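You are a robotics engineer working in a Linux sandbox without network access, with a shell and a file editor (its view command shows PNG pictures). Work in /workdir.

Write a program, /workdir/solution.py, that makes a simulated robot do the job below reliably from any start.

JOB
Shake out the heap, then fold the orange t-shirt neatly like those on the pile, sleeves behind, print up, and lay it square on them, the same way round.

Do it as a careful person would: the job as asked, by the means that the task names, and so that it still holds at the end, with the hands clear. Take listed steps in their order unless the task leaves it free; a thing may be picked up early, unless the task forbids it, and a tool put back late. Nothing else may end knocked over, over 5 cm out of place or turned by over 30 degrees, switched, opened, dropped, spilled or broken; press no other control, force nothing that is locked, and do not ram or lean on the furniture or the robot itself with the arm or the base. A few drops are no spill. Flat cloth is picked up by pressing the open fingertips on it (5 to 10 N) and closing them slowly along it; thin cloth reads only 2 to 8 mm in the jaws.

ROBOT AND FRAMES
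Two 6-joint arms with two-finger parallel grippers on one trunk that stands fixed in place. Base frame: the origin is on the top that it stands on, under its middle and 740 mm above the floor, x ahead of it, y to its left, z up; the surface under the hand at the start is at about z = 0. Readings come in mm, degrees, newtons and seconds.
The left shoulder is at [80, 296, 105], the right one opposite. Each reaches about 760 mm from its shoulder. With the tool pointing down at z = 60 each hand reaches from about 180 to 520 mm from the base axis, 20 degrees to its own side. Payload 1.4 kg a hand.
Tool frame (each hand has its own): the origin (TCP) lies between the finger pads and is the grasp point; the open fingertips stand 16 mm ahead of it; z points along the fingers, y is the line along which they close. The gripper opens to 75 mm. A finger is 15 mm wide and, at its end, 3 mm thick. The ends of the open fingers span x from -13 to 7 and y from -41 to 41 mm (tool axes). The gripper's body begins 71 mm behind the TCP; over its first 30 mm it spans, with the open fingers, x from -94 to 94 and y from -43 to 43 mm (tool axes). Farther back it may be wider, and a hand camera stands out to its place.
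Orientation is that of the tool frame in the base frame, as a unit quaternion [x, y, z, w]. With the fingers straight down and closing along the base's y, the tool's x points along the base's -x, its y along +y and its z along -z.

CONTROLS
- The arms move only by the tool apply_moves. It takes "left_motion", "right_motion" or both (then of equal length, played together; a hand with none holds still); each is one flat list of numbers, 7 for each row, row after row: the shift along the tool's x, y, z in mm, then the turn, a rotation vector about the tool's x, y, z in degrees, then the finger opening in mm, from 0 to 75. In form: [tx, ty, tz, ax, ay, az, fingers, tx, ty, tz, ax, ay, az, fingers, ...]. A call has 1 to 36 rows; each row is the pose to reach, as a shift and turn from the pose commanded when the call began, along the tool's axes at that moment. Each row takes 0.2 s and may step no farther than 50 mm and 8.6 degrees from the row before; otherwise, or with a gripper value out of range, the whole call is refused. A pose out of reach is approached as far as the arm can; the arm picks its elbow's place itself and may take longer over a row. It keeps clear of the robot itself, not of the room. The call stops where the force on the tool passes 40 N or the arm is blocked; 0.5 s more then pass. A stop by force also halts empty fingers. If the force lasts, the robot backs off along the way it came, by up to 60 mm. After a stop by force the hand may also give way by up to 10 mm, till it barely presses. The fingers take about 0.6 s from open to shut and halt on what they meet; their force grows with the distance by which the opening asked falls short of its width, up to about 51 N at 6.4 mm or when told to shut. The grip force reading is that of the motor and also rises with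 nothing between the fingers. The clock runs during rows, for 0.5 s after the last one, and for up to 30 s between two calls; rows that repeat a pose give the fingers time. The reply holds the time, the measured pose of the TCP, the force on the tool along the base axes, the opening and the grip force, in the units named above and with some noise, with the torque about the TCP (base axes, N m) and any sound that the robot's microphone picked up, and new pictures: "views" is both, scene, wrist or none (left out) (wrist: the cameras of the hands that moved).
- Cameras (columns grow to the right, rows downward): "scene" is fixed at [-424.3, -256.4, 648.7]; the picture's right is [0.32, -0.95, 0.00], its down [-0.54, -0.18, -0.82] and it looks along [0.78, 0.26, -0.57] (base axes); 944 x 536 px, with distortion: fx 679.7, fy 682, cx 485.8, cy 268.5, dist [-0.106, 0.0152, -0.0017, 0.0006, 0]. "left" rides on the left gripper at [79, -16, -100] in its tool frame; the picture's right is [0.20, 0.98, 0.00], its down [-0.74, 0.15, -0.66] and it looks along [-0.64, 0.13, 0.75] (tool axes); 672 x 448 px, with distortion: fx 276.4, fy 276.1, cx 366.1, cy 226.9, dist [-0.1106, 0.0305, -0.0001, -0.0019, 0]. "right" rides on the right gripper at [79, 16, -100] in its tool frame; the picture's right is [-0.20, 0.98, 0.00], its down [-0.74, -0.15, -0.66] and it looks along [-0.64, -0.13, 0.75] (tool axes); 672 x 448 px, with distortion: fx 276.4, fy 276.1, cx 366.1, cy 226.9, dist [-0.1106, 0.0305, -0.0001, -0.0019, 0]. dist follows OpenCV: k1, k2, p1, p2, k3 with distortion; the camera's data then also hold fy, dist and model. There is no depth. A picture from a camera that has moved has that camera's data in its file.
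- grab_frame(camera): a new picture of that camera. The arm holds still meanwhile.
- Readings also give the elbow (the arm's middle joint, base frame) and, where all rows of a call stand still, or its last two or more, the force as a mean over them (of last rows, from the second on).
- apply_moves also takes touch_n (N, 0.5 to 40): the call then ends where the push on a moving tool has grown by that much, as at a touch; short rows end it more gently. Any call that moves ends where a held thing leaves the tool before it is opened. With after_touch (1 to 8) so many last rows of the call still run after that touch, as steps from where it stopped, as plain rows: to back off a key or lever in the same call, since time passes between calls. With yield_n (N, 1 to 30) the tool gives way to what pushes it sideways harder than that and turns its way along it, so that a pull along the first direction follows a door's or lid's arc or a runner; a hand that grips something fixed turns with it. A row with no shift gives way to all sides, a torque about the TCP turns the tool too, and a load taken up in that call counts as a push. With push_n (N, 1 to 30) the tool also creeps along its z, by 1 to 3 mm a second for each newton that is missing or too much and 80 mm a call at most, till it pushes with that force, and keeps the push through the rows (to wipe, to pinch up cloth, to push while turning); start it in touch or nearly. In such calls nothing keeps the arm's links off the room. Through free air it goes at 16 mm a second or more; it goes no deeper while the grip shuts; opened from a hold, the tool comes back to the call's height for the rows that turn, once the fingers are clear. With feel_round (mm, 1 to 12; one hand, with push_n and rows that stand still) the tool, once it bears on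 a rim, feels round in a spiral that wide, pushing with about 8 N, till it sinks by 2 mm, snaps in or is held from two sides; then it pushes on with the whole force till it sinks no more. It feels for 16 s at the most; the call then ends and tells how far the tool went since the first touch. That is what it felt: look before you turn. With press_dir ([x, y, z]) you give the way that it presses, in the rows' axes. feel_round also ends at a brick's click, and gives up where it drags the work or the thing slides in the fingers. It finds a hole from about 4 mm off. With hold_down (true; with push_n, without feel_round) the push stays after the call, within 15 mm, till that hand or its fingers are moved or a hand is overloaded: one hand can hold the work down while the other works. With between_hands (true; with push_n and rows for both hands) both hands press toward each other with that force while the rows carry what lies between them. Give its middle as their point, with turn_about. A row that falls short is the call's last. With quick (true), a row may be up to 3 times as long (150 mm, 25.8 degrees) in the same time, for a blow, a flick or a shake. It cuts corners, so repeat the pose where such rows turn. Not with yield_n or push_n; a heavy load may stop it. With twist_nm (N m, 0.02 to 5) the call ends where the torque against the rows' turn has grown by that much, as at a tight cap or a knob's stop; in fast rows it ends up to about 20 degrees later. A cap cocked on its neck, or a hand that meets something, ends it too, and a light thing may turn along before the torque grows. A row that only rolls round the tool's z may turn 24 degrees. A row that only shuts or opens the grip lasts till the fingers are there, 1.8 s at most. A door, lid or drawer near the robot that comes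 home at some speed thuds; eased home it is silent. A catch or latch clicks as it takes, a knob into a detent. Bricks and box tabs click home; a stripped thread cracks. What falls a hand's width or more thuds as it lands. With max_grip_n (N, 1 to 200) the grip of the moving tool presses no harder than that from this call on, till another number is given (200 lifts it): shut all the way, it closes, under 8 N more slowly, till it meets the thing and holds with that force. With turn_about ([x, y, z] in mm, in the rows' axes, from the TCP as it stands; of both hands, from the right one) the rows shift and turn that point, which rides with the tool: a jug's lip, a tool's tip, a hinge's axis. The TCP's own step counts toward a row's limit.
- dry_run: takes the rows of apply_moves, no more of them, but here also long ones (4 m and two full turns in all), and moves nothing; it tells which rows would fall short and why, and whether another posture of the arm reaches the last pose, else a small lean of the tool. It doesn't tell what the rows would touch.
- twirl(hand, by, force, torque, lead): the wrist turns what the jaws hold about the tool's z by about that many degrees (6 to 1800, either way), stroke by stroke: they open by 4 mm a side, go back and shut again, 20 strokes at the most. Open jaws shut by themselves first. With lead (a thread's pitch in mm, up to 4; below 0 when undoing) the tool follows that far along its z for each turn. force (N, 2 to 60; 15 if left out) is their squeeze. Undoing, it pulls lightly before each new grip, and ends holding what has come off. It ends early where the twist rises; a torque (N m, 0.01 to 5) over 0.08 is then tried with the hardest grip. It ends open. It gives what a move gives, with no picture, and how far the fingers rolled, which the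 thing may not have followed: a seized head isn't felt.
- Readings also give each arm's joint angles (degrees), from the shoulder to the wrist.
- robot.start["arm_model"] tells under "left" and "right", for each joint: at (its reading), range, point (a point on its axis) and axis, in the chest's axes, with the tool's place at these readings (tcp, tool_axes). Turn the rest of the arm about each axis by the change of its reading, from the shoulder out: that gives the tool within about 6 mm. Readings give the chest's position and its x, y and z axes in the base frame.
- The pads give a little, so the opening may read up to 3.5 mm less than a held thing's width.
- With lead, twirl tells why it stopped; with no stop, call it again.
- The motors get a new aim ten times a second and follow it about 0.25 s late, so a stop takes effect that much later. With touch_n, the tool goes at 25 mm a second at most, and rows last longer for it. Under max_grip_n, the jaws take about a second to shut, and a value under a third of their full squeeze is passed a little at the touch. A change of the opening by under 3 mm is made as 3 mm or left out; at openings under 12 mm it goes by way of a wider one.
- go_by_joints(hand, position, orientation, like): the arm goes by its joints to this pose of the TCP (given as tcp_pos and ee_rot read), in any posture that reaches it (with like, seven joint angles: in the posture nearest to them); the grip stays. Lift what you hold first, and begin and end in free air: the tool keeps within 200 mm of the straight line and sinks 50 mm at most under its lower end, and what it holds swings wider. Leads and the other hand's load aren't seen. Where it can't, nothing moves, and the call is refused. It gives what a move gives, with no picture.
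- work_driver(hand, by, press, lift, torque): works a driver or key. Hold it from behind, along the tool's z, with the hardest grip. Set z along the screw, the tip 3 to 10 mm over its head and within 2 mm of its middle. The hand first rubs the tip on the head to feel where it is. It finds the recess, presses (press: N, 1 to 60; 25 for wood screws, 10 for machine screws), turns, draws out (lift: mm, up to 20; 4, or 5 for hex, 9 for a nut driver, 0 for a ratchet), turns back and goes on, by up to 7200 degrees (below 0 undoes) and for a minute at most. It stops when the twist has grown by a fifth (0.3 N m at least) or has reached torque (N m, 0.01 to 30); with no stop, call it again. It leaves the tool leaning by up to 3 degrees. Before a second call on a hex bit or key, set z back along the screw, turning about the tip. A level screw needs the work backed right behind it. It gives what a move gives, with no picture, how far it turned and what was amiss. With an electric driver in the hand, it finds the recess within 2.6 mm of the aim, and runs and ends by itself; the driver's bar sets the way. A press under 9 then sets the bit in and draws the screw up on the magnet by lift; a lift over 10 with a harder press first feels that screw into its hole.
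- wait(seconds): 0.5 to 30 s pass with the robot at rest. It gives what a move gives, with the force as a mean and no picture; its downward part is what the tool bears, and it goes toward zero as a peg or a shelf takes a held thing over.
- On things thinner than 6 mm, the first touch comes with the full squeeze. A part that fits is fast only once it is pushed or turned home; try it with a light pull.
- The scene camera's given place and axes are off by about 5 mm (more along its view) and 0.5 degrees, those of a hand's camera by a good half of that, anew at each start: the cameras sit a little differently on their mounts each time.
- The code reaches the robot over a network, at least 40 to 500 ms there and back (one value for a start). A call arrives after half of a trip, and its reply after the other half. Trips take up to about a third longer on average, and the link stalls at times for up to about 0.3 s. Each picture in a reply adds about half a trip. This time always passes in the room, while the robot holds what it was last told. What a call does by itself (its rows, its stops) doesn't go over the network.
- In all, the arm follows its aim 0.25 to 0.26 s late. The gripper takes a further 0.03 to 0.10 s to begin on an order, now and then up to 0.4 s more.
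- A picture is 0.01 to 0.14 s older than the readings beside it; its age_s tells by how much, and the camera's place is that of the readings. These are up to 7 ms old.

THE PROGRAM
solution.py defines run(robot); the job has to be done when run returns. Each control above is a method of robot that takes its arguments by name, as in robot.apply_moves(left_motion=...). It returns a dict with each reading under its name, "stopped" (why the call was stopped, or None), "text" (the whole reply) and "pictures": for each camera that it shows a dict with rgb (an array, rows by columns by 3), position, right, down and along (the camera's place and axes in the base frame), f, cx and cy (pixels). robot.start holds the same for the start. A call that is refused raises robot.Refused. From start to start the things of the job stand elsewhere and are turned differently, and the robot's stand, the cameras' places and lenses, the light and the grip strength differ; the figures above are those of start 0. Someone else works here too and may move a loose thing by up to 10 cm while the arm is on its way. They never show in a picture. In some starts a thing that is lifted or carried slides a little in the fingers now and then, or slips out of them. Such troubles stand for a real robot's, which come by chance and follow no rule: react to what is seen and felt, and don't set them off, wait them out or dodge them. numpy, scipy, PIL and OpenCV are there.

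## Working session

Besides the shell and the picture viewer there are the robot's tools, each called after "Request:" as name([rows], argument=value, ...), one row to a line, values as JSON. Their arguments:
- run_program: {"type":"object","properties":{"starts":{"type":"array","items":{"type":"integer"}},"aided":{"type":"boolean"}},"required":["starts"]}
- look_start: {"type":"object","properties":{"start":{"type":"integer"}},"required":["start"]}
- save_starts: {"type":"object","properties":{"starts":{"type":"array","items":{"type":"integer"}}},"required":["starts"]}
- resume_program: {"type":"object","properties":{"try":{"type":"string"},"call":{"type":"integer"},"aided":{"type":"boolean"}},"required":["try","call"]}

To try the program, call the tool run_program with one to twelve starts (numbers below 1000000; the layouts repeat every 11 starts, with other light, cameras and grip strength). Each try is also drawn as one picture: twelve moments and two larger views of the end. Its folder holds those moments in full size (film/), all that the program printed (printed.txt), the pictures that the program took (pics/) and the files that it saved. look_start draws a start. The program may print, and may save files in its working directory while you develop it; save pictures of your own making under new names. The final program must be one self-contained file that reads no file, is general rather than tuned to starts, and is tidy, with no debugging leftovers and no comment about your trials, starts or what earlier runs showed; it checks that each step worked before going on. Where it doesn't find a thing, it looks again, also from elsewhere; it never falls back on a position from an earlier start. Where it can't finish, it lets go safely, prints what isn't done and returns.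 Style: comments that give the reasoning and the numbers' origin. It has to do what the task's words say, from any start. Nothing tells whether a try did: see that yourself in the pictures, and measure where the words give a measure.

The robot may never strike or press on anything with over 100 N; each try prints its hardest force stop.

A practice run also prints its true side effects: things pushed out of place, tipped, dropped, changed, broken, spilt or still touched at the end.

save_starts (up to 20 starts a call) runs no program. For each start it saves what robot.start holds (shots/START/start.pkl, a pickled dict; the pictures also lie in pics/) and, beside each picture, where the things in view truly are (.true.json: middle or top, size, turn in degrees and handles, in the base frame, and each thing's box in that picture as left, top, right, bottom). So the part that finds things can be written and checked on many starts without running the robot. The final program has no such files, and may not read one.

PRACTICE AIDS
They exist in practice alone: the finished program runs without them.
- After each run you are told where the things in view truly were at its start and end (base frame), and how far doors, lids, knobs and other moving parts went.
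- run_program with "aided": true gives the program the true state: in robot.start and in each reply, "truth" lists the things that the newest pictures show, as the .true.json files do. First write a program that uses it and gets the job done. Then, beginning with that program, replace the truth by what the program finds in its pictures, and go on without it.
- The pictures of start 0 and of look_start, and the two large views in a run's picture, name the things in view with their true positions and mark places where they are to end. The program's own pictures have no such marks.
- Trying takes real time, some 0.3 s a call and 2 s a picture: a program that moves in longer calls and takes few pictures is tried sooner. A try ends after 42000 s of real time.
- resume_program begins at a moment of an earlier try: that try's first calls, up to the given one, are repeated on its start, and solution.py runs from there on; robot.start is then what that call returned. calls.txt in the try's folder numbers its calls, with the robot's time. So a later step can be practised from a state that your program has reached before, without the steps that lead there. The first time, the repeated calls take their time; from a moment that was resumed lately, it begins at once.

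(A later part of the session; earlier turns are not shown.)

```bash
cd /workdir && cat src/d_hands.py src/e_spread.py
```

```text
# ---------------------------------------------------------------- handling cloth

# Joint postures; the arms mirror each other, so one list does for both.
SURVEY = np.array([7.0, -20, 97, 83, 46, 102])      # camera 440 mm over the table's middle, looking down
PARKED = np.array([-2.0, -30, 100, 82, 90, 0])      # out of the other arm's way


class Hands(Mover):
    """Looks at cloth, pinches it, and carries it."""

    def __init__(self, robot):
        super().__init__(robot)
        self.middle = 0.0           # y of the middle of the work place
        self.wood = {}              # the table's colour, by camera

    def picture(self, camera, data=None):
        data = data or self.grab(camera)
        hand = camera if camera in HANDS else None
        p = Picture(data, hand, self.joints(hand) if hand else None)
        if hand:
            tcp, axes, _ = self.arms[hand].true_pose(p.q)
            p.place, p.axes = self.arms[hand].lens(tcp[0], axes[0])
        balls = [self.arms[h].balls(self.joints(h))[:9 if h == hand else None] for h in HANDS]
        p.free, p.wood = unhidden(p, np.vstack(balls + [self.room.fixed[:4]])), self.wood.get(camera)
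        return p

    def grab(self, camera):
        reply = self.robot.grab_frame(camera=camera)
        self.reply = {**self.reply, **reply}
        return reply["pictures"][camera]

    def go(self, *steps, **options):
        """A move that is to run to its end. Where the robot won't follow, the rest is planned more cautiously."""
        why = self.move(*steps, **options)
        for self.room.caution in (8.0, 20.0):
            if why == "out of reach":
                self.anchor()
                why = self.move({key: value for step in steps for key, value in step.items()})
        self.room.caution = 0.0
        if why:
            raise Trouble("a move was cut short: " + why)

    def natural(self, h, xy, z, yaw=None):
        """An easy pose at this place: leaning away from the arm's base the more the higher it is.

        With `yaw` the hand rolls, as far as it can, to close square to that heading."""
        outward = heading(np.asarray(xy) - self.arms[h].base)
        roll = 0.0 if yaw is None else np.clip(outward - yaw, -108, 108)
        return xyz(xy, z), tool(outward, np.interp(z, [80, 380, 540], [0, 50, 85])) @ turn([0, 0, roll])

    def yaw(self, h):
        """The hand's heading, square to its closing line, counted on from the arm's own without a wrap."""
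        arm = self.arms[h]
        outward = heading(arm.tip()[:2] - arm.base)
        return outward + wrap(heading(arm.orientation()[:, 1]) - 90 - outward)

    def travel(self, goal, grip):
        """Takes empty hands to these postures: together, or one after the other where that keeps them apart."""
        def crowding(steps):
            q, worst = {h: self.arms[h].q for h in HANDS}, 0.0
            for step in steps:
                path = {h: np.linspace(q[h], step.get(h, q[h]), 12) for h in HANDS}
                read = {h: self.arms[h].read_pose(path[h])[2] for h in HANDS}
                worst += sum(self.arms[h].crowding(path[h], self.arms[h].true_pose(path[h])[2], read[h], read[OTHER[h]]).max(1).sum()
                             for h in HANDS)
                q = {**q, **step}
            return worst + 20 * len(steps)

        orders = [[goal]] + [[{h: goal[h]}, goal] for h in goal] + [[{OTHER[h]: PARKED}, {h: goal[h]}, goal] for h in goal]
        self.go(*[{**step, "grip": grip} for step in min(orders, key=crowding)])

    def look_at(self, h, target, height=340.0, offset=(0, 0)):
        """A picture of the target from about so high over it, and so far to the side."""
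        arm = self.arms[h]
        lens_at = arm.lens_at + arm.mount_shift
        ray = turn(arm.mount_turn) @ arm.lens_axes @ unit([0, -0.42, 1.0])      # clear of the hand's own fingers

        def task(tcp, axes):
            place = tcp + axes @ lens_at
            return np.hstack([300 * (axes @ ray - unit(target - place)), (place - target - xyz(offset, height)) * [0.3, 0.3, 0.5]])

        outward = heading(target[:2] - arm.base)
        found = [self.solve({h: task}, {h: np.array([-SIDE[h] * outward, -20, 100, 80, 90, roll]), OTHER[h]: PARKED})
                 for roll in (-90, 0, 90)]
        self.travel(min(found, key=lambda f: f[1])[0], OPEN)
        self.robot.wait(seconds=0.5)
        return self.picture(h)

    def survey(self, z=3.0):
        """The shirt as both hands see it from above, with further looks at what is hidden from there."""
        self.travel(dict.fromkeys(HANDS, SURVEY), OPEN)
        self.robot.wait(seconds=0.5)
        pictures = [self.picture(h) for h in HANDS]
        for _ in range(2):
            sight = Sight(pictures, self.room, z)
            hidden = sight.unseen[sight.unseen[:, 0] > 90]          # nearer than that, no hand can pinch anyway
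            if len(hidden) < 8:
                break
            spot = hidden[np.linalg.norm(hidden - sight.centre, axis=1).argmin()]
            pictures.append(self.look_at("left" if spot[1] > 0 else "right", xyz(spot, 0)))
        self.anchor()
        return Sight(pictures, self.room, z)

    def pinch_postures(self, grasps, turning=0.0):
        """The best postures for {hand: (spot, heading along which it closes)}, and their cost.

        Of a hand's two ways round, that one is preferred which leaves room for `turning` afterwards."""
        choices, parked = [], dict.fromkeys(HANDS, PARKED)
        for h, (spot, closing) in grasps.items():
            yaw = heading(spot - self.arms[h].base)
            # Each hand is first placed alone, leaning away from the other, so that they meet from their own sides.
            away = unit(spot - np.mean([s for s, _ in grasps.values()], 0))
            lean = turn(15 * np.cross([0, 0, 1], xyz(away, 0)))
            choices.append([(h, reach(xyz(spot, 0), tool(yaw + roll), (1.5, 0.2, 0.4)),
                             self.solve({h: reach(xyz(spot, 0), lean @ tool(yaw + roll))},
                                        {**parked, h: np.array([-SIDE[h] * yaw, 5, 115, 50, 90, np.clip(SIDE[h] * roll, -110, 110)])})[0][h],
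                             0.01 * (yaw + roll + turning + 35 * SIDE[h]) ** 2)
                            for roll in wrap(closing + np.array([90, 270]) - yaw) if abs(roll) < 130])
        found = []
        for choice in itertools.product(*choices):
            q, cost = self.solve({h: task for h, task, _, _ in choice}, {**parked, **{h: seed for h, _, seed, _ in choice}})
            found.append((cost + sum(twist for _, _, _, twist in choice), q, cost))
        return min(found, key=lambda f: f[0])[1:]

    def raised(self, h, z, q=None):
        """The hand's pose with its fingertips at another height."""
        arm = self.arms[h]
        return xyz(arm.tip(q), z), arm.orientation(q)

    def shut(self, hands, poses, opening):
        """Closes the jaws in a second, while the hands follow poses(share closed, extra depth)."""
        # Rows that only shut the grip wait for the fingers, so the push is varied a little from row to row.
        # Cloth that slips along a closing finger is reported as lost, which ends the call: then go on closing.
        for _ in range(4):
            done = 1 - max(self.arms[h].grip for h in hands) / opening
            shares = [share for share in (0.17, 0.34, 0.51, 0.68, 1.0) if share > done + 0.05 or share == 1]
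            rows = [{**poses(share, 2.5 * (k % 2)), "grip": opening * (1 - share)} for k, share in enumerate(shares, 1)]
            if not self.move(poses(done, 0), *rows, {**poses(1, 0), "rows": 2}):
                return
        raise Trouble("the fingers could not close on the cloth")

    def pinch(self, grasps, opening=40.0, hover=60.0, turning=0.0, toward=None):
        """Presses the open fingertips on the cloth with 7 N (the arm gives 1 mm a newton) and closes them.

        With `toward`, the finger on that side stays in its place, so that the cloth there isn't drawn."""
        q, cost = self.pinch_postures(grasps, turning)
        if cost > 900:
            raise Trouble("the hands can't get at the cloth there")
        self.travel(self.postures({h: self.raised(h, hover, q[h]) for h in grasps}, q), opening)
        self.go({**{h: self.raised(h, 14, q[h]) for h in grasps}, "pace": 0.6},
                {**{h: self.raised(h, -4, q[h]) for h in grasps}, "rows": 2})
        level = {h: self.arms[h].tip(self.joints(h))[2] for h in grasps}
        slide = {h: np.zeros(2) if toward is None else direction(closing) * np.sign(direction(closing) @ toward) * opening / 2
                 for h, (_, closing) in grasps.items()}
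        self.shut(grasps, lambda share, more: {
            h: (xyz(self.arms[h].tip(q[h])[:2] + share * slide[h], level[h] - 7 - more), self.arms[h].orientation(q[h]))
            for h in grasps}, opening)
        if not all(self.holds(h) for h in grasps):
            self.release(list(grasps))
            raise Missed("a pinch took no cloth")

    def scoop(self, h, edge, inward, tilt, bite, opening, floor=0.0):
        """Takes a folded edge: the lower finger slides under it and the upper one comes down on it."""
        axes = turn(tilt * np.cross(xyz(inward, 0), [0, 0, 1])) @ tool(heading(inward) - 90)
        across = axes[:, 1]             # from the lower finger to the upper one

        def pose(depth, z, gap):
            return xyz(edge + depth * inward, z) + (gap / 2 + 2) * across, axes

        outward = heading(edge - self.arms[h].base)
        near = {OTHER[h]: PARKED, h: np.array([-SIDE[h] * outward, 5, 115, 50, 90, SIDE[h] * wrap(heading(inward) - 90 - outward)])}
        self.travel(self.postures({h: pose(-14, floor + 70, opening)}, near), opening)
        self.go({h: pose(-14, floor + 12, opening), "pace": 0.6}, {h: pose(-14, floor - 3, opening), "rows": 2})
        level = self.arms[h].tip(self.joints(h))[2] - pose(0, 0, opening)[0][2]
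        self.go({h: pose(bite, level - 4, opening), "rows": 4})
        self.shut([h], lambda share, more: {h: pose(bite, level - 3 - more, opening * (1 - share))}, opening)

    def holds(self, h):
        """Empty jaws read 0, and one doubled layer reads 2 mm."""
        return self.reply[h + "_opening"] > 0.7

    def check_hold(self, hands):
        for h in hands:
            if not self.holds(h):
                raise Trouble("the %s hand holds no cloth" % h)

    def release(self, hands, opening=30.0, away=(0, 0), height=70.0):
        tips = {h: self.arms[h].tip() for h in hands}
        self.go({**{h: self.raised(h, tips[h][2] + 7) for h in hands}, "grip": opening, "rows": 3},
                {**{h: (xyz(tips[h][:2] + away, tips[h][2] + height), self.arms[h].orientation()) for h in hands}, "pace": 0.7})

    def shake(self, hands, times=2, drop=100.0):
        top = {h: self.arms[h].q for h in hands}
        low = self.postures({h: self.raised(h, self.arms[h].tip()[2] - drop) for h in hands},
                            {h: self.arms[h].q for h in HANDS})
        self.go(*[{h: low[h] for h in hands}, top] * times, {**top, "rows": 2}, quick=True)

    def trail(self, h, x=255.0):
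        """Lets the shirt hang from one hand, shakes it, and trails it out along the table."""
        side, (*here, z), y = SIDE[h], self.arms[h].tip(), self.middle
        self.go({h: self.natural(h, here, max(z, 130))}, {h: self.natural(h, np.add(here, [x, y]) / 2, max(z, 350))},
                {h: self.natural(h, (x, y), 510)})
        self.check_hold([h])
        self.shake([h])
        self.check_hold([h])
        self.go({h: self.natural(h, (x, y - side * 170), 410)}, {h: self.natural(h, (x, y + side * 30), 170)},
                {h: self.natural(h, (x, y + side * 215), 20)})
        self.check_hold([h])
        self.release([h])


class Line:
    """The stretch of cloth between the two hands; they turn with it, so that it isn't twisted."""

    def __init__(self, hands):
        self.hands = hands
        left, right = (hands.arms[h].tip()[:2] for h in HANDS)
        self.centre, self.span = (left + right) / 2, np.linalg.norm(left - right)
        self.heading = 90 + wrap(heading(left - right) - 90)
        self.skew = {h: hands.yaw(h) - self.heading for h in HANDS}

    def at(self, centre, z, along=90.0, span=None):
        half = (span or self.span) / 2 * direction(along)
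        return {h: self.hands.natural(h, np.asarray(centre) + SIDE[h] * half, z, along + self.skew[h]) for h in HANDS}

    def hang(self, x, z, longest):
        """Lifts the line, turns it parallel to the wall, and draws it taut."""
        hands, goal = self.hands, np.array([x, self.hands.middle])
        self.span = min(self.span, longest) - 20
        hands.go({h: hands.raised(h, 45) for h in HANDS},
                 self.at(0.7 * self.centre + 0.3 * goal, 0.55 * z, 0.7 * self.heading + 27), self.at(goal, z))
        hands.check_hold(HANDS)
        hands.move(self.at(goal, z, span=longest), touch_n=4.0)
        self.span = np.linalg.norm(np.subtract(*[hands.arms[h].tip(hands.joints(h)) for h in HANDS])) - 4
        hands.go(self.at(goal, z))
        hands.check_hold(HANDS)

    def lay(self, path, y=0.0):
        """Takes the line through these points (x, z), with a pause for the swing at the first, and lets go."""
        steps = [{**self.at((x, self.hands.middle + y), z), "pace": 0.7} for x, z in path]
        self.hands.go(steps[0], {**steps[0], "rows": 2}, *steps[1:])
        self.hands.check_hold(HANDS)
        self.hands.release(HANDS)


# ---------------------------------------------------------------- shaking out

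# The shirt, measured lying flat (mm): its body's width, and from the collar's tips to the print's middle.
BODY, PRINT_DOWN = 280.0, 126.0


class Flat:
    """What is seen of the hem, and of the yoke at the other end if the shirt lies open."""

    def __init__(self, sight):
        self.sight = sight
        self.hem, self.down, self.width, self.hem_misfit = sight.hem(widths=(240, 305))
        self.open = self.face_up = False
        if self.hem_misfit > 4.6 or sight.area < 72000:
            return
        # Either shoulder may be tucked under. A flat yoke fits to 2 or 3 mm, a crumpled one to 4 or more.
        self.top, self.up, misfit = min((sight.yoke(-self.down, YOKE[side * YOKE[:, 1] <= 70]) for side in (1, -1)),
                                        key=lambda fit: fit[2])
        emblem, area = sight.emblem()
        # The whole print covers 4000 mm2; a pleat may hide much of it.
        self.face_up = area > 500 and np.linalg.norm(self.top - PRINT_DOWN * self.up - emblem) < 45
        self.open = misfit < 3.7 and (self.top - self.hem) @ self.up > 270 and (self.face_up or area <= 500)
        log('  flat: yoke %.1f print %.0f up %s length %.0f' % (misfit, area, self.face_up, (self.top - self.hem) @ self.up))

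    def at_shoulder(self, across):
        """A place to pinch on the shoulder, so far to the left of the collar's middle."""
        start = self.top - 100 * self.up + across * left_of(self.up)
        return self.sight.border(start, self.up) - 20 * self.up

    def at_hem(self, across):
        """A place to pinch on the hem, so far to the same side.

        It is measured from the nearer side edge; but an edge along the wall was held, and may be folded."""
        left = -left_of(self.down)
        side = -np.sign(left[0]) if abs(left[0]) > 0.7 else np.sign(across)
        aside = np.clip(side * (self.width - BODY) / 2 + across, 12 - self.width / 2, self.width / 2 - 12)
        return self.sight.border(self.hem - 45 * self.down + aside * left, self.down) - 18 * self.down


class Spreader(Hands):
    """Gets from a heap to a shirt that lies flat and print up."""

    bite = 17.0         # how far from the outline a corner is pinched

    def best_grasps(self, grasps, turning=0.0):
        """The grasps, with either hand turned a little where it can't otherwise get there."""
        found = []
        for turns in sorted(itertools.product((0, 35, -35), repeat=len(grasps)), key=np.count_nonzero):
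            tried = {h: (spot, closing + t) for (h, (spot, closing)), t in zip(grasps.items(), turns)}
            found.append((self.pinch_postures(tried, turning)[1] + 50 * np.count_nonzero(turns), tried))
            if found[-1][0] < 150:
                break
        return min(found, key=lambda f: f[0])

    def within_reach(self, spot):
        """The nearest place that is clear of the mast and of the wall."""
        return np.array([np.clip(spot[0], 100, self.room.far - 42), spot[1]])

    def corner_grasp(self, sight, corner):
        way = sight.inward(corner)
        return self.within_reach(corner + self.bite * way), heading(way) + 90

    def pair(self, grasps):
        return dict(zip(HANDS, sorted(grasps, key=lambda g: -g[0][1])))

    def shake_by_one(self, sight, point):
        """Hangs the shirt from the outline's point nearest to this one that a hand can take, and trails it out."""
        for corner in [point] + sorted(sight.outline[::12], key=lambda p: np.linalg.norm(p - point)):
            for h in sorted(HANDS, key=lambda h: -SIDE[h] * (corner[1] - self.middle)):
                cost, grasp = self.best_grasps({h: self.corner_grasp(sight, corner)})
                if cost < 200 and sight.grid.read(sight.depth, grasp[h][0][None]) > 4:
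                    show(sight, 'trail', [grasp[h][0]], spy=self.robot)
                    self.pinch(grasp, hover=90)
                    self.trail(h)
                    return h
        raise Trouble("no hand can get at the shirt")

    def spread_by(self, sight, corners):
        """Draws the shirt taut between two corners and lays it down with the rest trailing toward the wall."""
        grasps = self.best_grasps(self.pair([self.corner_grasp(sight, c) for c in corners]))[1]
        show(sight, 'spread', [g[0] for g in grasps.values()], spy=self.robot)
        self.pinch(grasps)
        line = Line(self)
        line.hang(290, 370, 445)
        log('span', line.span)
        x, far = np.interp(line.span, [260, 440], [135, 185]), self.room.far - 50       # a long line has to clear the arms' feet
        line.lay([(far, 370), (far, 300), (x + 10, 90), (x, 14)])

    def lay_lengthwise(self, sight, grasps):
        """Hangs the shirt by one end and lays it away from the robot.

        It is longer than the table is deep, so a pleat below the print takes up the rest."""
        grasps = self.best_grasps(self.pair(grasps))[1]
        show(sight, 'hem', [g[0] for g in grasps.values()], spy=self.robot)
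        self.pinch(grasps, opening=36)
        line, length = Line(self), 365.0
        line.hang(280, length + 35, BODY + 5)
        log('span', line.span)
        self.shake(HANDS, 1)
        near, far = 122.0, self.room.far - 62
        back = (length - 5 - (far - near)) / 2          # the pleat is three layers thick
        turn_at = near + 0.6 * length
        line.lay([(near, length), (near + 60, length - 60), (turn_at, 0.4 * length),
                  (turn_at - back, 0.4 * length - back), (far, 10)])

    def lay_crosswise(self, flat, across):
        """Hangs the shirt by a line along it, and lays it away from the robot with its collar to the left.

        A line to the right of its middle (seen from above, the collar ahead) keeps the same face up, and
        what lies beyond the line gets folded under. A line to the left turns the shirt over."""
        closing, turning = heading(flat.up) + 90, wrap(90 - heading(flat.up))
        grasps = {"left": (self.within_reach(flat.at_shoulder(across)), closing),
                  "right": (self.within_reach(flat.at_hem(across)), closing)}
        cost, grasps = self.best_grasps(grasps, turning)
        show(flat.sight, 'side%d' % across, [g[0] for g in grasps.values()], [flat.top + YOKE @ [flat.up, left_of(flat.up)]], spy=self.robot); log('cost', cost)
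        self.pinch(grasps, opening=34 if abs(across) < 110 else 28, turning=turning)
        line, depth = Line(self), BODY / 2 + abs(across)
        line.hang(260, depth + 110, 362)
        log('span', line.span)
        self.shake(HANDS, 1, 60)
        # The lower sleeve touches first, and has to be moving away from the robot then, so that it trails.
        far = self.room.far - 58
        near = max(far - depth - 5, 165.0)
        line.lay([(near - 55, depth + 95), (near - 5, depth + 50), (near + 20, depth - 8), (far, 10)], 25)

    def trailing_corners(self, sight, spread):
        """Two corners to go on with, and whether they look like the ends of a hem.

        They are those on the wall's side. Where only one trails after a spread, or a sleeve does,
        the other is that end of the spread line which is farther from it."""
        x, y = sight.outline.T
        ends = [sight.corner(side * y - 1000 * (x > x.min() + 110)) for side in (1, -1)]
        start = max(x.max() - 130, max(ends[0][0], ends[1][0]) + 35 if spread else 0)
        if x.max() < start + 25:
            return None, False
        corners = [sight.corner(sight.outline @ unit([1.2, side]) - 1000 * (x < start)) for side in (1, -1)]
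        gap = np.linalg.norm(corners[0] - corners[1])
        # A trailing sleeve leaves a notch at the armpit; the hem's end has none.
        trailing = sight.outline[x > start].astype(np.float32)
        notch = max(cv2.pointPolygonTest(cv2.convexHull(trailing), tuple(map(float, p)), True) for p in trailing)
        log('  notch %.0f gap %.0f' % (notch, gap), 100 * sight.fill(corners))
        if 235 < gap < 310 and notch < 17 and abs(corners[0][0] - corners[1][0]) < 95:
            return corners, True
        if np.ptp(x) > 255 and gap > 150:
            return corners, False
        tip = max(corners, key=lambda corner: corner[0])
        return [tip, max(ends, key=lambda end: np.linalg.norm(end - tip))], False

    def shake_out(self, sight, rounds=24):
        """Hanging from any point, a shirt's lowest point is a corner; held by two corners it shows others.

        That leads from corner to corner to the hem, by which the whole shirt can be laid flat."""
        done, tail = [], None           # the steps since the shirt last hung from one hand, and the side it trailed to
        for _ in range(rounds):
            flat, ends, last = Flat(sight), sight.ends(), done[-1] if done else None
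            length = np.linalg.norm(ends[0] - ends[1])
            corners, hem_like = self.trailing_corners(sight, last == "spread") if last in ("spread", "lengthwise", "crosswise") else (None, False)
            log('  after', last, 'hem %.1f W %.0f area %.0f ends %.0f' % (flat.hem_misfit, flat.width, sight.area, length), hem_like)
            if flat.open and flat.face_up:
                return flat
            fresh = done[-2:] != ["lengthwise"] * 2 and done.count("lengthwise") < 4
            if time.time() - T0 > LIMIT:
                break
            try:
                if flat.open and done.count("crosswise") < 3:
                    self.lay_crosswise(flat, 128)
                    done.append("crosswise")
                elif flat.hem_misfit < (3.6 if last in (None, "trail") else 4.6) and sight.area > 50000 and fresh:
                    self.lay_lengthwise(sight, [(self.within_reach(flat.at_hem(a)), heading(flat.down)) for a in (118, -118)])
                    done.append("lengthwise")
                elif hem_like and fresh:
                    self.lay_lengthwise(sight, [self.corner_grasp(sight, c) for c in corners])
                    done.append("lengthwise")
                elif corners and done.count("spread") < 5 or last == "trail" and length > (385 if len(done) == 1 else 340):
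                    self.spread_by(sight, corners or ends)
                    done.append("spread")
                else:
                    merit = SIDE[tail] * sight.outline[:, 1] if last == "trail" else np.linalg.norm(sight.outline - sight.centre, axis=1)
                    tail = OTHER[self.shake_by_one(sight, sight.corner(merit))]
                    done = done + ["trail"] if last == "trail" else ["trail"]
                self.bite = Spreader.bite
            except Missed:
                log('MISSED')
                self.bite += 9
                if self.bite > 40:
                    done, self.bite = [], Spreader.bite
            except Trouble as trouble:
                log('TROUBLE', trouble)
                tail = self.put_down()
                done = ["trail"] if tail else []
            sight = self.survey()
        raise Trouble("the shirt could not be laid flat")

    def put_down(self):
        """Lays down whatever the hands still hold. Returns the side to which it trails from one hand, if it does."""
        self.anchor()
        holding = [h for h in HANDS if self.arms[h].grip == 0 and self.holds(h)]
        idle = [h for h in HANDS if h not in holding]
        if idle:
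            self.move({**{h: self.raised(h, max(self.arms[h].tip()[2], 80)) for h in idle}, "grip": 30.0})
        if len(holding) == 1:
            self.move({idle[0]: PARKED, "grip": OPEN})
            try:
                self.trail(holding[0])
                return idle[0]
            except Trouble:
                self.anchor()
        if holding:
            self.move({h: self.natural(h, (240, self.middle + SIDE[h] * 130), 40) for h in holding})
            self.release(holding)
        return None
```

```bash
cd /workdir && cat src/c_look.py src/f_pile.py
```

```text
# ---------------------------------------------------------------- the shirt from above

TABLE = Grid((-40, 470), (-480, 480), 2.0)

# The shirt's top edge from shoulder to shoulder, measured on it lying flat: mm along and across.
YOKE = np.array([[np.interp(abs(b), [0, 30, 50, 58, 115], [-15, -11, 0, -8, -38]), b] for b in range(-105, 106, 7)])


def biggest(mask):
    labels, count = ndimage.label(mask)
    return labels == 1 + np.bincount(labels.ravel())[1:].argmax() if count else mask


def left_of(u):
    """The direction a quarter turn to the left."""
    return np.asarray(u)[..., ::-1] * [-1.0, 1.0]


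def redness(picture, points):
    """About 0 on wood and 1 on the orange cloth; NaN where the picture can't tell."""
    logs = picture.sample(picture.logs(), points)
    tint = blur(chroma(logs), 0.7) - picture.wood
    # The cloth exceeds the wood by 0.35 in log(R/G) and 0.22 in log(G/B); clipped red leaves the second.
    score = np.where(logs[..., 0] < np.log(246), tint[..., 0] / 0.35, np.maximum(tint[..., 0] / 0.35, tint[..., 1] / 0.22))
    grey = (tint.sum(-1) < -0.22) & ~morph(tint.sum(-1) < -0.6, cv2.MORPH_DILATE, 3)        # the robot, or a wall
    grey = morph(morph(grey, cv2.MORPH_OPEN, 2), cv2.MORPH_DILATE, 1)
    return np.where((picture.sample(picture.free, points) > 0) & ~grey, score, np.nan)


def blueness(picture, points):
    """Over 0.5 on the pile's top, which exceeds the wood by 0.75 in log(B/R); the robot and the walls reach 0.5."""
    logs = picture.sample(picture.logs(), points)
    excess = (picture.wood - blur(chroma(logs), 0.7)).sum(-1) + 0.15 * (logs[..., 2] > np.log(250))
    return np.where(picture.sample(picture.free, points) > 0, excess - 0.08, np.nan)


class Sight:
    """A shirt's outline, put together from several pictures, as if it all lay at the height z."""

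    def __init__(self, pictures, room, z=3.0, grid=TABLE, colour=redness):
        self.grid, self.pictures, self.z = grid, pictures, z
        x, y = grid.xy[..., 0], grid.xy[..., 1]
        # Raised cloth hides table behind it, so a spot is cloth only if no camera sees wood there.
        score = np.fmin.reduce([colour(p, grid.at(z)) for p in pictures])
        self.known = np.isfinite(score)
        nearest = ndimage.distance_transform_edt(~self.known, return_distances=False, return_indices=True)
        on_table = (x < room.far + 5) & (y < room.left + 15) & (y > room.right - 15)
        cloth = morph((score[tuple(nearest)] > 0.5) & on_table, cv2.MORPH_OPEN, 1)
        self.mask = ndimage.binary_fill_holes(biggest(morph(cloth, cv2.MORPH_CLOSE, 2)))
        self.area = self.mask.sum() * grid.cell ** 2
        if self.area < 4000:
            raise Trouble("the %s is not to be seen on the table" % ("orange shirt" if colour is redness else "pile"))
        self.centre = grid.xy[self.mask].mean(0)
        contour = max(cv2.findContours(self.mask.astype(np.uint8), cv2.RETR_EXTERNAL, cv2.CHAIN_APPROX_NONE)[0], key=len)
        self.outline = grid.to_xy(contour[:, 0, ::-1])
        self.unseen = self.outline[~self.known[contour[:, 0, 1], contour[:, 0, 0]]]
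        self.depth = grid.cell * (ndimage.distance_transform_edt(self.mask) - ndimage.distance_transform_edt(~self.mask))

    def inward(self, point, radius=35.0):
        """The way into the cloth from a point on its outline."""
        near = self.mask & (np.linalg.norm(self.grid.xy - point, axis=-1) < radius)
        return unit(self.grid.xy[near].mean(0) - point) if near.any() else unit(self.centre - point)

    def farthest(self, way):
        return self.outline[(self.outline @ way).argmax()]

    def fill(self, points):
        """The share of cloth within 30 mm: a half on a straight edge, a quarter at a square corner."""
        patch = disc(30 / self.grid.cell).astype(np.float32)
        return self.grid.read(cv2.filter2D(self.mask.astype(np.float32), -1, patch / patch.sum()), np.asarray(points))

    def corner(self, merit):
        """The point of the outline with the best merit (mm); a square corner gets 25 mm more than an edge."""
        return self.outline[(merit - 100 * self.fill(self.outline)).argmax()]

    def ends(self):
        """The two points of the outline that lie farthest apart, the one to the left first."""
        some = self.outline[::2]
        i, j = np.unravel_index(np.linalg.norm(some[:, None] - some, axis=-1).argmax(), (len(some),) * 2)
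        return (some[i], some[j]) if some[i][1] > some[j][1] else (some[j], some[i])

    def border(self, start, way):
        """Where the cloth ends for good, going from this point in this direction."""
        ray = start + np.arange(0, 400.0)[:, None] * way
        on = np.flatnonzero(self.grid.read(self.depth, ray) > 0)
        if not len(on):
            raise Trouble("the cloth is not where it should be")
        return ray[on[-1]]

    def misfit(self, points):
        """The mean distance of rows of points from the outline; no point counts for more than 12 mm."""
        return np.minimum(np.abs(self.grid.read(self.depth, points)), 12).mean(-1)

    def yoke(self, toward, shape=YOKE):
        """The middle between the collar's tips, the way that the collar points, and the misfit."""
        best = np.array([*self.farthest(toward), heading(toward)])
        for reach_mm, reach_deg in ((84, 20), (8, 4)):
            poses = best + np.array(list(itertools.product(*[np.linspace(-r, r, n) for r, n in (
                (reach_mm, 29), (reach_mm, 29), (reach_deg, 9))])))
            along = direction(poses[:, 2]).T[:, None]
            misfit = self.misfit(poses[:, None, :2] + shape[:, :1] * along + shape[:, 1:] * left_of(along))
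            best = poses[misfit.argmin()]
        return best[:2], direction(best[2]), misfit.min()

    def hem(self, headings=range(0, 360, 2), widths=(235, 305)):
        """The best straight end with two square corners: its middle, outward way, width and misfit."""
        best = (None, None, 0.0, 12.0)
        for u in direction(np.array(headings)).T:
            a, b = self.outline @ u, self.outline @ left_of(u)
            edge = np.median(a[a > a.max() - 16])
            flanks = b[(a < edge - 25) & (a > edge - 70)]
            if len(flanks) and widths[0] < np.ptp(flanks) < widths[1]:
                low, high = np.median(flanks[flanks < flanks.min() + 16]), np.median(flanks[flanks > flanks.max() - 16])
                shape = [(edge, t) for t in np.linspace(low + 20, high - 20, 14)]
                shape += [(edge - t, side) for t in (22, 36, 50, 64) for side in (low, high)]
                misfit = self.misfit(np.array(shape) @ [u, left_of(u)])
                if misfit < best[3]:
                    best = (edge * u + (low + high) / 2 * left_of(u), u, high - low, misfit)
        return best

    def emblem(self):
        """The middle and the area of the print, which is about three times as bright in blue as the cloth."""
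        points, pale = self.grid.at(self.z), []
        for p in self.pictures:
            blue, seen = p.sample(p.logs()[..., 2], points), self.mask & (p.sample(p.free, points) > 0)
            if seen.sum() > 500:
                pale.append(np.where(seen, blue - np.median(blue[seen]) > 0.62, np.nan))
        seen = np.isfinite(pale)
        share = np.nansum(pale, 0) / np.maximum(seen.sum(0), 1)
        blob = ndimage.binary_fill_holes(biggest(morph((share > 0.4) & (self.depth > 6), cv2.MORPH_OPEN, 2)))
        return (self.grid.xy[blob].mean(0) if blob.any() else None), blob.sum() * self.grid.cell ** 2


class Box:
    """The smallest rectangle round a folded shirt; `up` is that side's way which is nearest to the given one."""

    def __init__(self, sight, up=None):
        xy = sight.grid.xy[sight.mask]

        def bounds(u):
            return np.percentile(xy @ np.array([u, left_of(u)]).T, [1, 99], axis=0)

        ways = direction((0 if up is None else heading(up)) + np.arange(-45, 45, 1.0)).T
        self.up = min(ways, key=lambda u: np.prod(np.ptp(bounds(u), axis=0)))
        if up is None:
            # The shoulders slope, so the outline stays farthest from the corners at the collar's end.
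            ways = direction(heading(self.up) + np.arange(0, 360, 90)).T
            self.up = min(ways, key=lambda u: sum(sight.grid.read(sight.depth, np.array(
                [[bounds(u)[1, 0], b] for b in bounds(u)[:, 1]]) @ [u, left_of(u)])))
        low, high = bounds(self.up)
        self.centre, self.size = (low + high) / 2 @ [self.up, left_of(self.up)], (high - low) / 0.98 + 3
        self.fill = sight.area / np.prod(self.size)

    def corners(self):
        return self.centre + np.array([[-1, -1], [-1, 1], [1, 1], [1, -1]]) * self.size / 2 @ [self.up, left_of(self.up)]


def measure_room(pictures, room):
    """Sets the room's bounds where the bare wood ends."""
    grid = Grid((100, 560), (-820, 820), 4.0)
    wood = np.any([morph(bare_wood(p, grid)[1], cv2.MORPH_OPEN, 2) for p in pictures], 0)
    wood = biggest(morph(wood, cv2.MORPH_CLOSE, 2))
    x, y = (np.where(wood, grid.xy[..., i], np.nan) for i in (0, 1))
    columns, rows = wood.sum(0) > 20, wood.sum(1) > 60
    room.far = float(np.percentile(np.nanmax(x[:, columns], 0), 60))
    room.left = float(np.percentile(np.nanmax(y[rows], 1), 70))
    room.right = float(np.percentile(np.nanmin(y[rows], 1), 30))


# ---------------------------------------------------------------- the pile

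PILE_TOP = 41.0             # two folded shirts, from the parallax of their top
TURN_RADIUS = 260.0         # two fingertips 80 mm apart steer a pile this wide down to a radius of about 130 mm


def along_arcs(pose, side, length, bend):
    """Where pushes take a pose (x, y, heading): `side` is their course from its heading, `bend` their turn."""
    chord = length * np.sinc(bend / 360.0)
    course = np.radians(pose[..., 2] + side + bend / 2)
    return np.stack([pose[..., 0] + chord * np.cos(course), pose[..., 1] + chord * np.sin(course), pose[..., 2] + bend], -1)


class Pusher(Spreader):
    """Finds the pile, and slides it over the table with the open fingertips against its lowest shirt."""

    def inspect(self, spot, z, colour):
        """A close look from above at a folded shirt, from more sides where a part of its outline is hidden."""
        pictures = []
        for offset in ((40, 0), (-50, 30), (0, -60)):
            h = "left" if spot[1] > 0 else "right"
            pictures.append(self.look_at(h, xyz(spot, z), 340, offset))
            grid = Grid((spot[0] - 260, spot[0] + 260), (spot[1] - 260, spot[1] + 260), 2.0)
            sight = Sight(pictures, self.room, z, grid, colour)
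            if len(pictures) > 1 and len(sight.unseen) < 25:
                break
            spot = sight.centre
        self.anchor()
        return sight

    def find_pile(self, guess, up=None):
        """The pile's top; where it is not at the guessed place, the whole table is searched."""
        places = np.linspace(self.room.right + 220, self.room.left - 220, 4)
        for spot in ([] if guess is None else [guess]) + [np.array([220.0, y]) for y in places]:
            try:
                sight = self.inspect(spot, PILE_TOP - 5, blueness)
                if np.linalg.norm(sight.centre - spot) > 70:
                    sight = self.inspect(sight.centre, PILE_TOP - 5, blueness)
            except Trouble:
                self.anchor()
                continue
            box = Box(sight, up)
            show(sight, 'pile', [box.centre + 80 * box.up], [box.corners()], spy=self.robot, grid=Grid((spot[0] - 200, spot[0] + 200), (spot[1] - 280, spot[1] + 280), 1.0), z=36)
            log('pile', box.centre, '%.0f' % heading(box.up), box.size, '%.2f' % box.fill, [(t['name'][7:11], t['centre'][:2], t['yaw'] + 90) for t in self.reply.get('truth', []) if 'folded' in t['name']])
            if box.fill > 0.85 and 140 < box.size.min() and box.size.max() < 240:
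                return box
        raise Trouble("the pile is not to be seen")

    def pile_crowding(self, poses, half, keep_off):
        """By how much the pile, at its worst pose, comes too near the robot, the table's ends or these points."""
        up = direction(poses[:, 2]).T
        reach_x, reach_y = np.abs(up) @ half, np.abs(up) @ half[::-1]
        misses = [poses[:, 0] + reach_x + 12 - self.room.far, poses[:, 1] + reach_y - self.room.left,
                  self.room.right - poses[:, 1] + reach_y, reach_x - poses[:, 0] - 60]
        feet = [[x, side * y] for x in (20, 100) for y in range(200, 401, 40) for side in (1, -1)]
        points = np.vstack([feet, [[115, 300], [115, -300], [55, 0], [40, 40], [40, -40]], keep_off])[:, None] - poses[:, :2]
        local = np.abs(np.stack([(points * up).sum(-1), (points * left_of(up)).sum(-1)], -1))
        return max(np.max(misses), (half + 6 - local).min(-1).max(), 0.0)

    def push_postures(self, pose, half, side, length, bend):
        """The hand and the postures for one push, from 16 mm short of the pile on, and their cost."""
        shares = np.linspace(0, 1, 2 + int(length / 60))
        poses = along_arcs(pose, side, shares * length, shares * bend)
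        poses = np.vstack([along_arcs(pose, side, -16.0, 0.0), poses])
        behind, found = half[side // 90 % 2] + 7, []
        # The fingers lean toward the pile, so that only their tips touch it; their backs slope by 20 degrees.
        for h, (face, lean) in itertools.product(HANDS, ((180, -25), (0, 45))):
            tips = poses[:, :2] - behind * direction(poses[:, 2] + side).T
            outward = heading(tips[0] - self.arms[h].base)
            roll = wrap(poses[0, 2] + side + face - outward)
            if abs(roll) > 135 or np.linalg.norm(tips - self.arms[h].base, axis=1).max() > 560:
                continue
            q, path, worst = {OTHER[h]: PARKED, h: np.array([-SIDE[h] * outward, 5, 115, 50, 90, np.clip(SIDE[h] * roll, -110, 110)])}, [], 0.0
            for tip, course in zip(tips, poses[:, 2] + side):
                axes = tool(course + face, lean)
                upright = tool(course + face, lean + (25 if lean < 0 else -25))

                def task(tcp, now):
                    # The tips lie level and square to the course; the lean may go, but only down to upright.
                    across = now[:, :, 1] @ np.array([xyz(direction(course), 0), [0, 0, 1]]).T
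                    return np.hstack([reach(xyz(tip, 7), axes, (0, 0.15, 0))(tcp, now), 200 * across,
                                      np.maximum(turn_between(upright, now)[:, 1:2] * np.sign(lean), 0)])

                q, cost = self.solve({h: task}, q)
                path, worst = path + [q], max(worst, cost)
            found.append((worst, h, path))
        return min(found, key=lambda f: f[0], default=(np.inf, None, None))

    def plan_push(self, pose, half, goal, slack, keep_off):
        """The first of the best two pushes that take the pile to the goal; `slack` weighs x, y and heading."""
        moves = np.array([(side, length, share * min(np.degrees(length / TURN_RADIUS), 32)) for side in range(0, 360, 90)
                          for length in range(10, 440, 10) for share in np.linspace(-1, 1, 7)])
        effort = 0.6 + moves[:, 1] / 400 + (moves[:, 2] / 30) ** 2
        firsts = along_arcs(pose, *moves.T)
        shares = np.linspace(0, 1, 9)

        def crowding(start, move):
            poses = along_arcs(start, move[0], shares * move[1], shares * move[2])
            # The pushing hand's body stands 94 mm back from its fingertips and 43 mm to each side.
            ahead = direction(poses[:, 2] + move[0])
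            body = poses[:, 0] - (half[int(move[0]) // 90 % 2] + 117) * ahead[0] + 43 * np.abs(ahead[1])
            return max(self.pile_crowding(poses, half, keep_off), body.max() + 10 - self.room.far)

        allowed = self.pile_crowding(pose[None], half, keep_off) + 1
        free = [i for i in range(len(moves)) if crowding(pose, moves[i]) <= allowed]
        ends = np.concatenate([firsts[free, None], along_arcs(firsts[free, None], *moves.T)], 1)
        costs = (((ends - goal) / slack) ** 2).sum(-1) + effort[free, None] + np.r_[0, effort]
        tried = {}

        def postures(start, move):
            key = (move[0], *np.round(np.r_[start, move[1:]] / [25, 25, 8, 30, 8]))         # near pushes fare alike
            if key not in tried:
                tried[key] = self.push_postures(start, half, int(move[0]), *move[1:])[0]
            return tried[key] < 120

        for i, j in zip(*np.unravel_index(np.argsort(costs, axis=None)[:20000], costs.shape)):
            first, second = moves[free[i]], moves[j - 1] if j else None
            if second is not None and crowding(firsts[free[i]], second) > allowed or len(tried) > 90:
                continue
            if postures(pose, first) and (second is None or postures(firsts[free[i]], second)):
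                log('  push plan', first, second, '%.1f' % costs[i, j], len(tried))
                return first
        raise Trouble("no hand can slide the pile to its place")

    def slide(self, pose, half, goal, slack, locate, keep_off=np.zeros((0, 2))):
        """Slides the pile to the goal, push by push; locate(expected pose) looks where it has got to."""
        for _ in range(8):
            goal = np.array([*goal[:2], pose[2] + wrap(goal[2] - pose[2])])
            if np.linalg.norm((pose - goal) / slack) < 1.5:
                return pose
            side, length, bend = self.plan_push(pose, half, goal, slack, keep_off)
            cost, h, path = self.push_postures(pose, half, int(side), length, bend)
            log('  push', h, '%.0f' % cost, 'expect', along_arcs(pose, side, length, bend))
            self.travel(self.postures({h: self.raised(h, 110, path[0][h])}, path[0]), OPEN)
            self.go({h: path[0][h], "straight": True, "pace": 0.6}, {h: path[0][h], "rows": 2})
            self.go(*[{h: q[h], "straight": True, "pace": 0.35} for q in path[1:]])
            hanging(self, self.robot, 'push')
            back = self.arms[h].tip()[:2] - 22 * direction(pose[2] + side + bend)
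            self.go(*[{h: (xyz(back, z), self.arms[h].orientation()), "pace": 0.6} for z in (12, 110)])
            pose = locate(along_arcs(pose, side, length, bend))
        raise Trouble("the pile could not be slid to its place")
```

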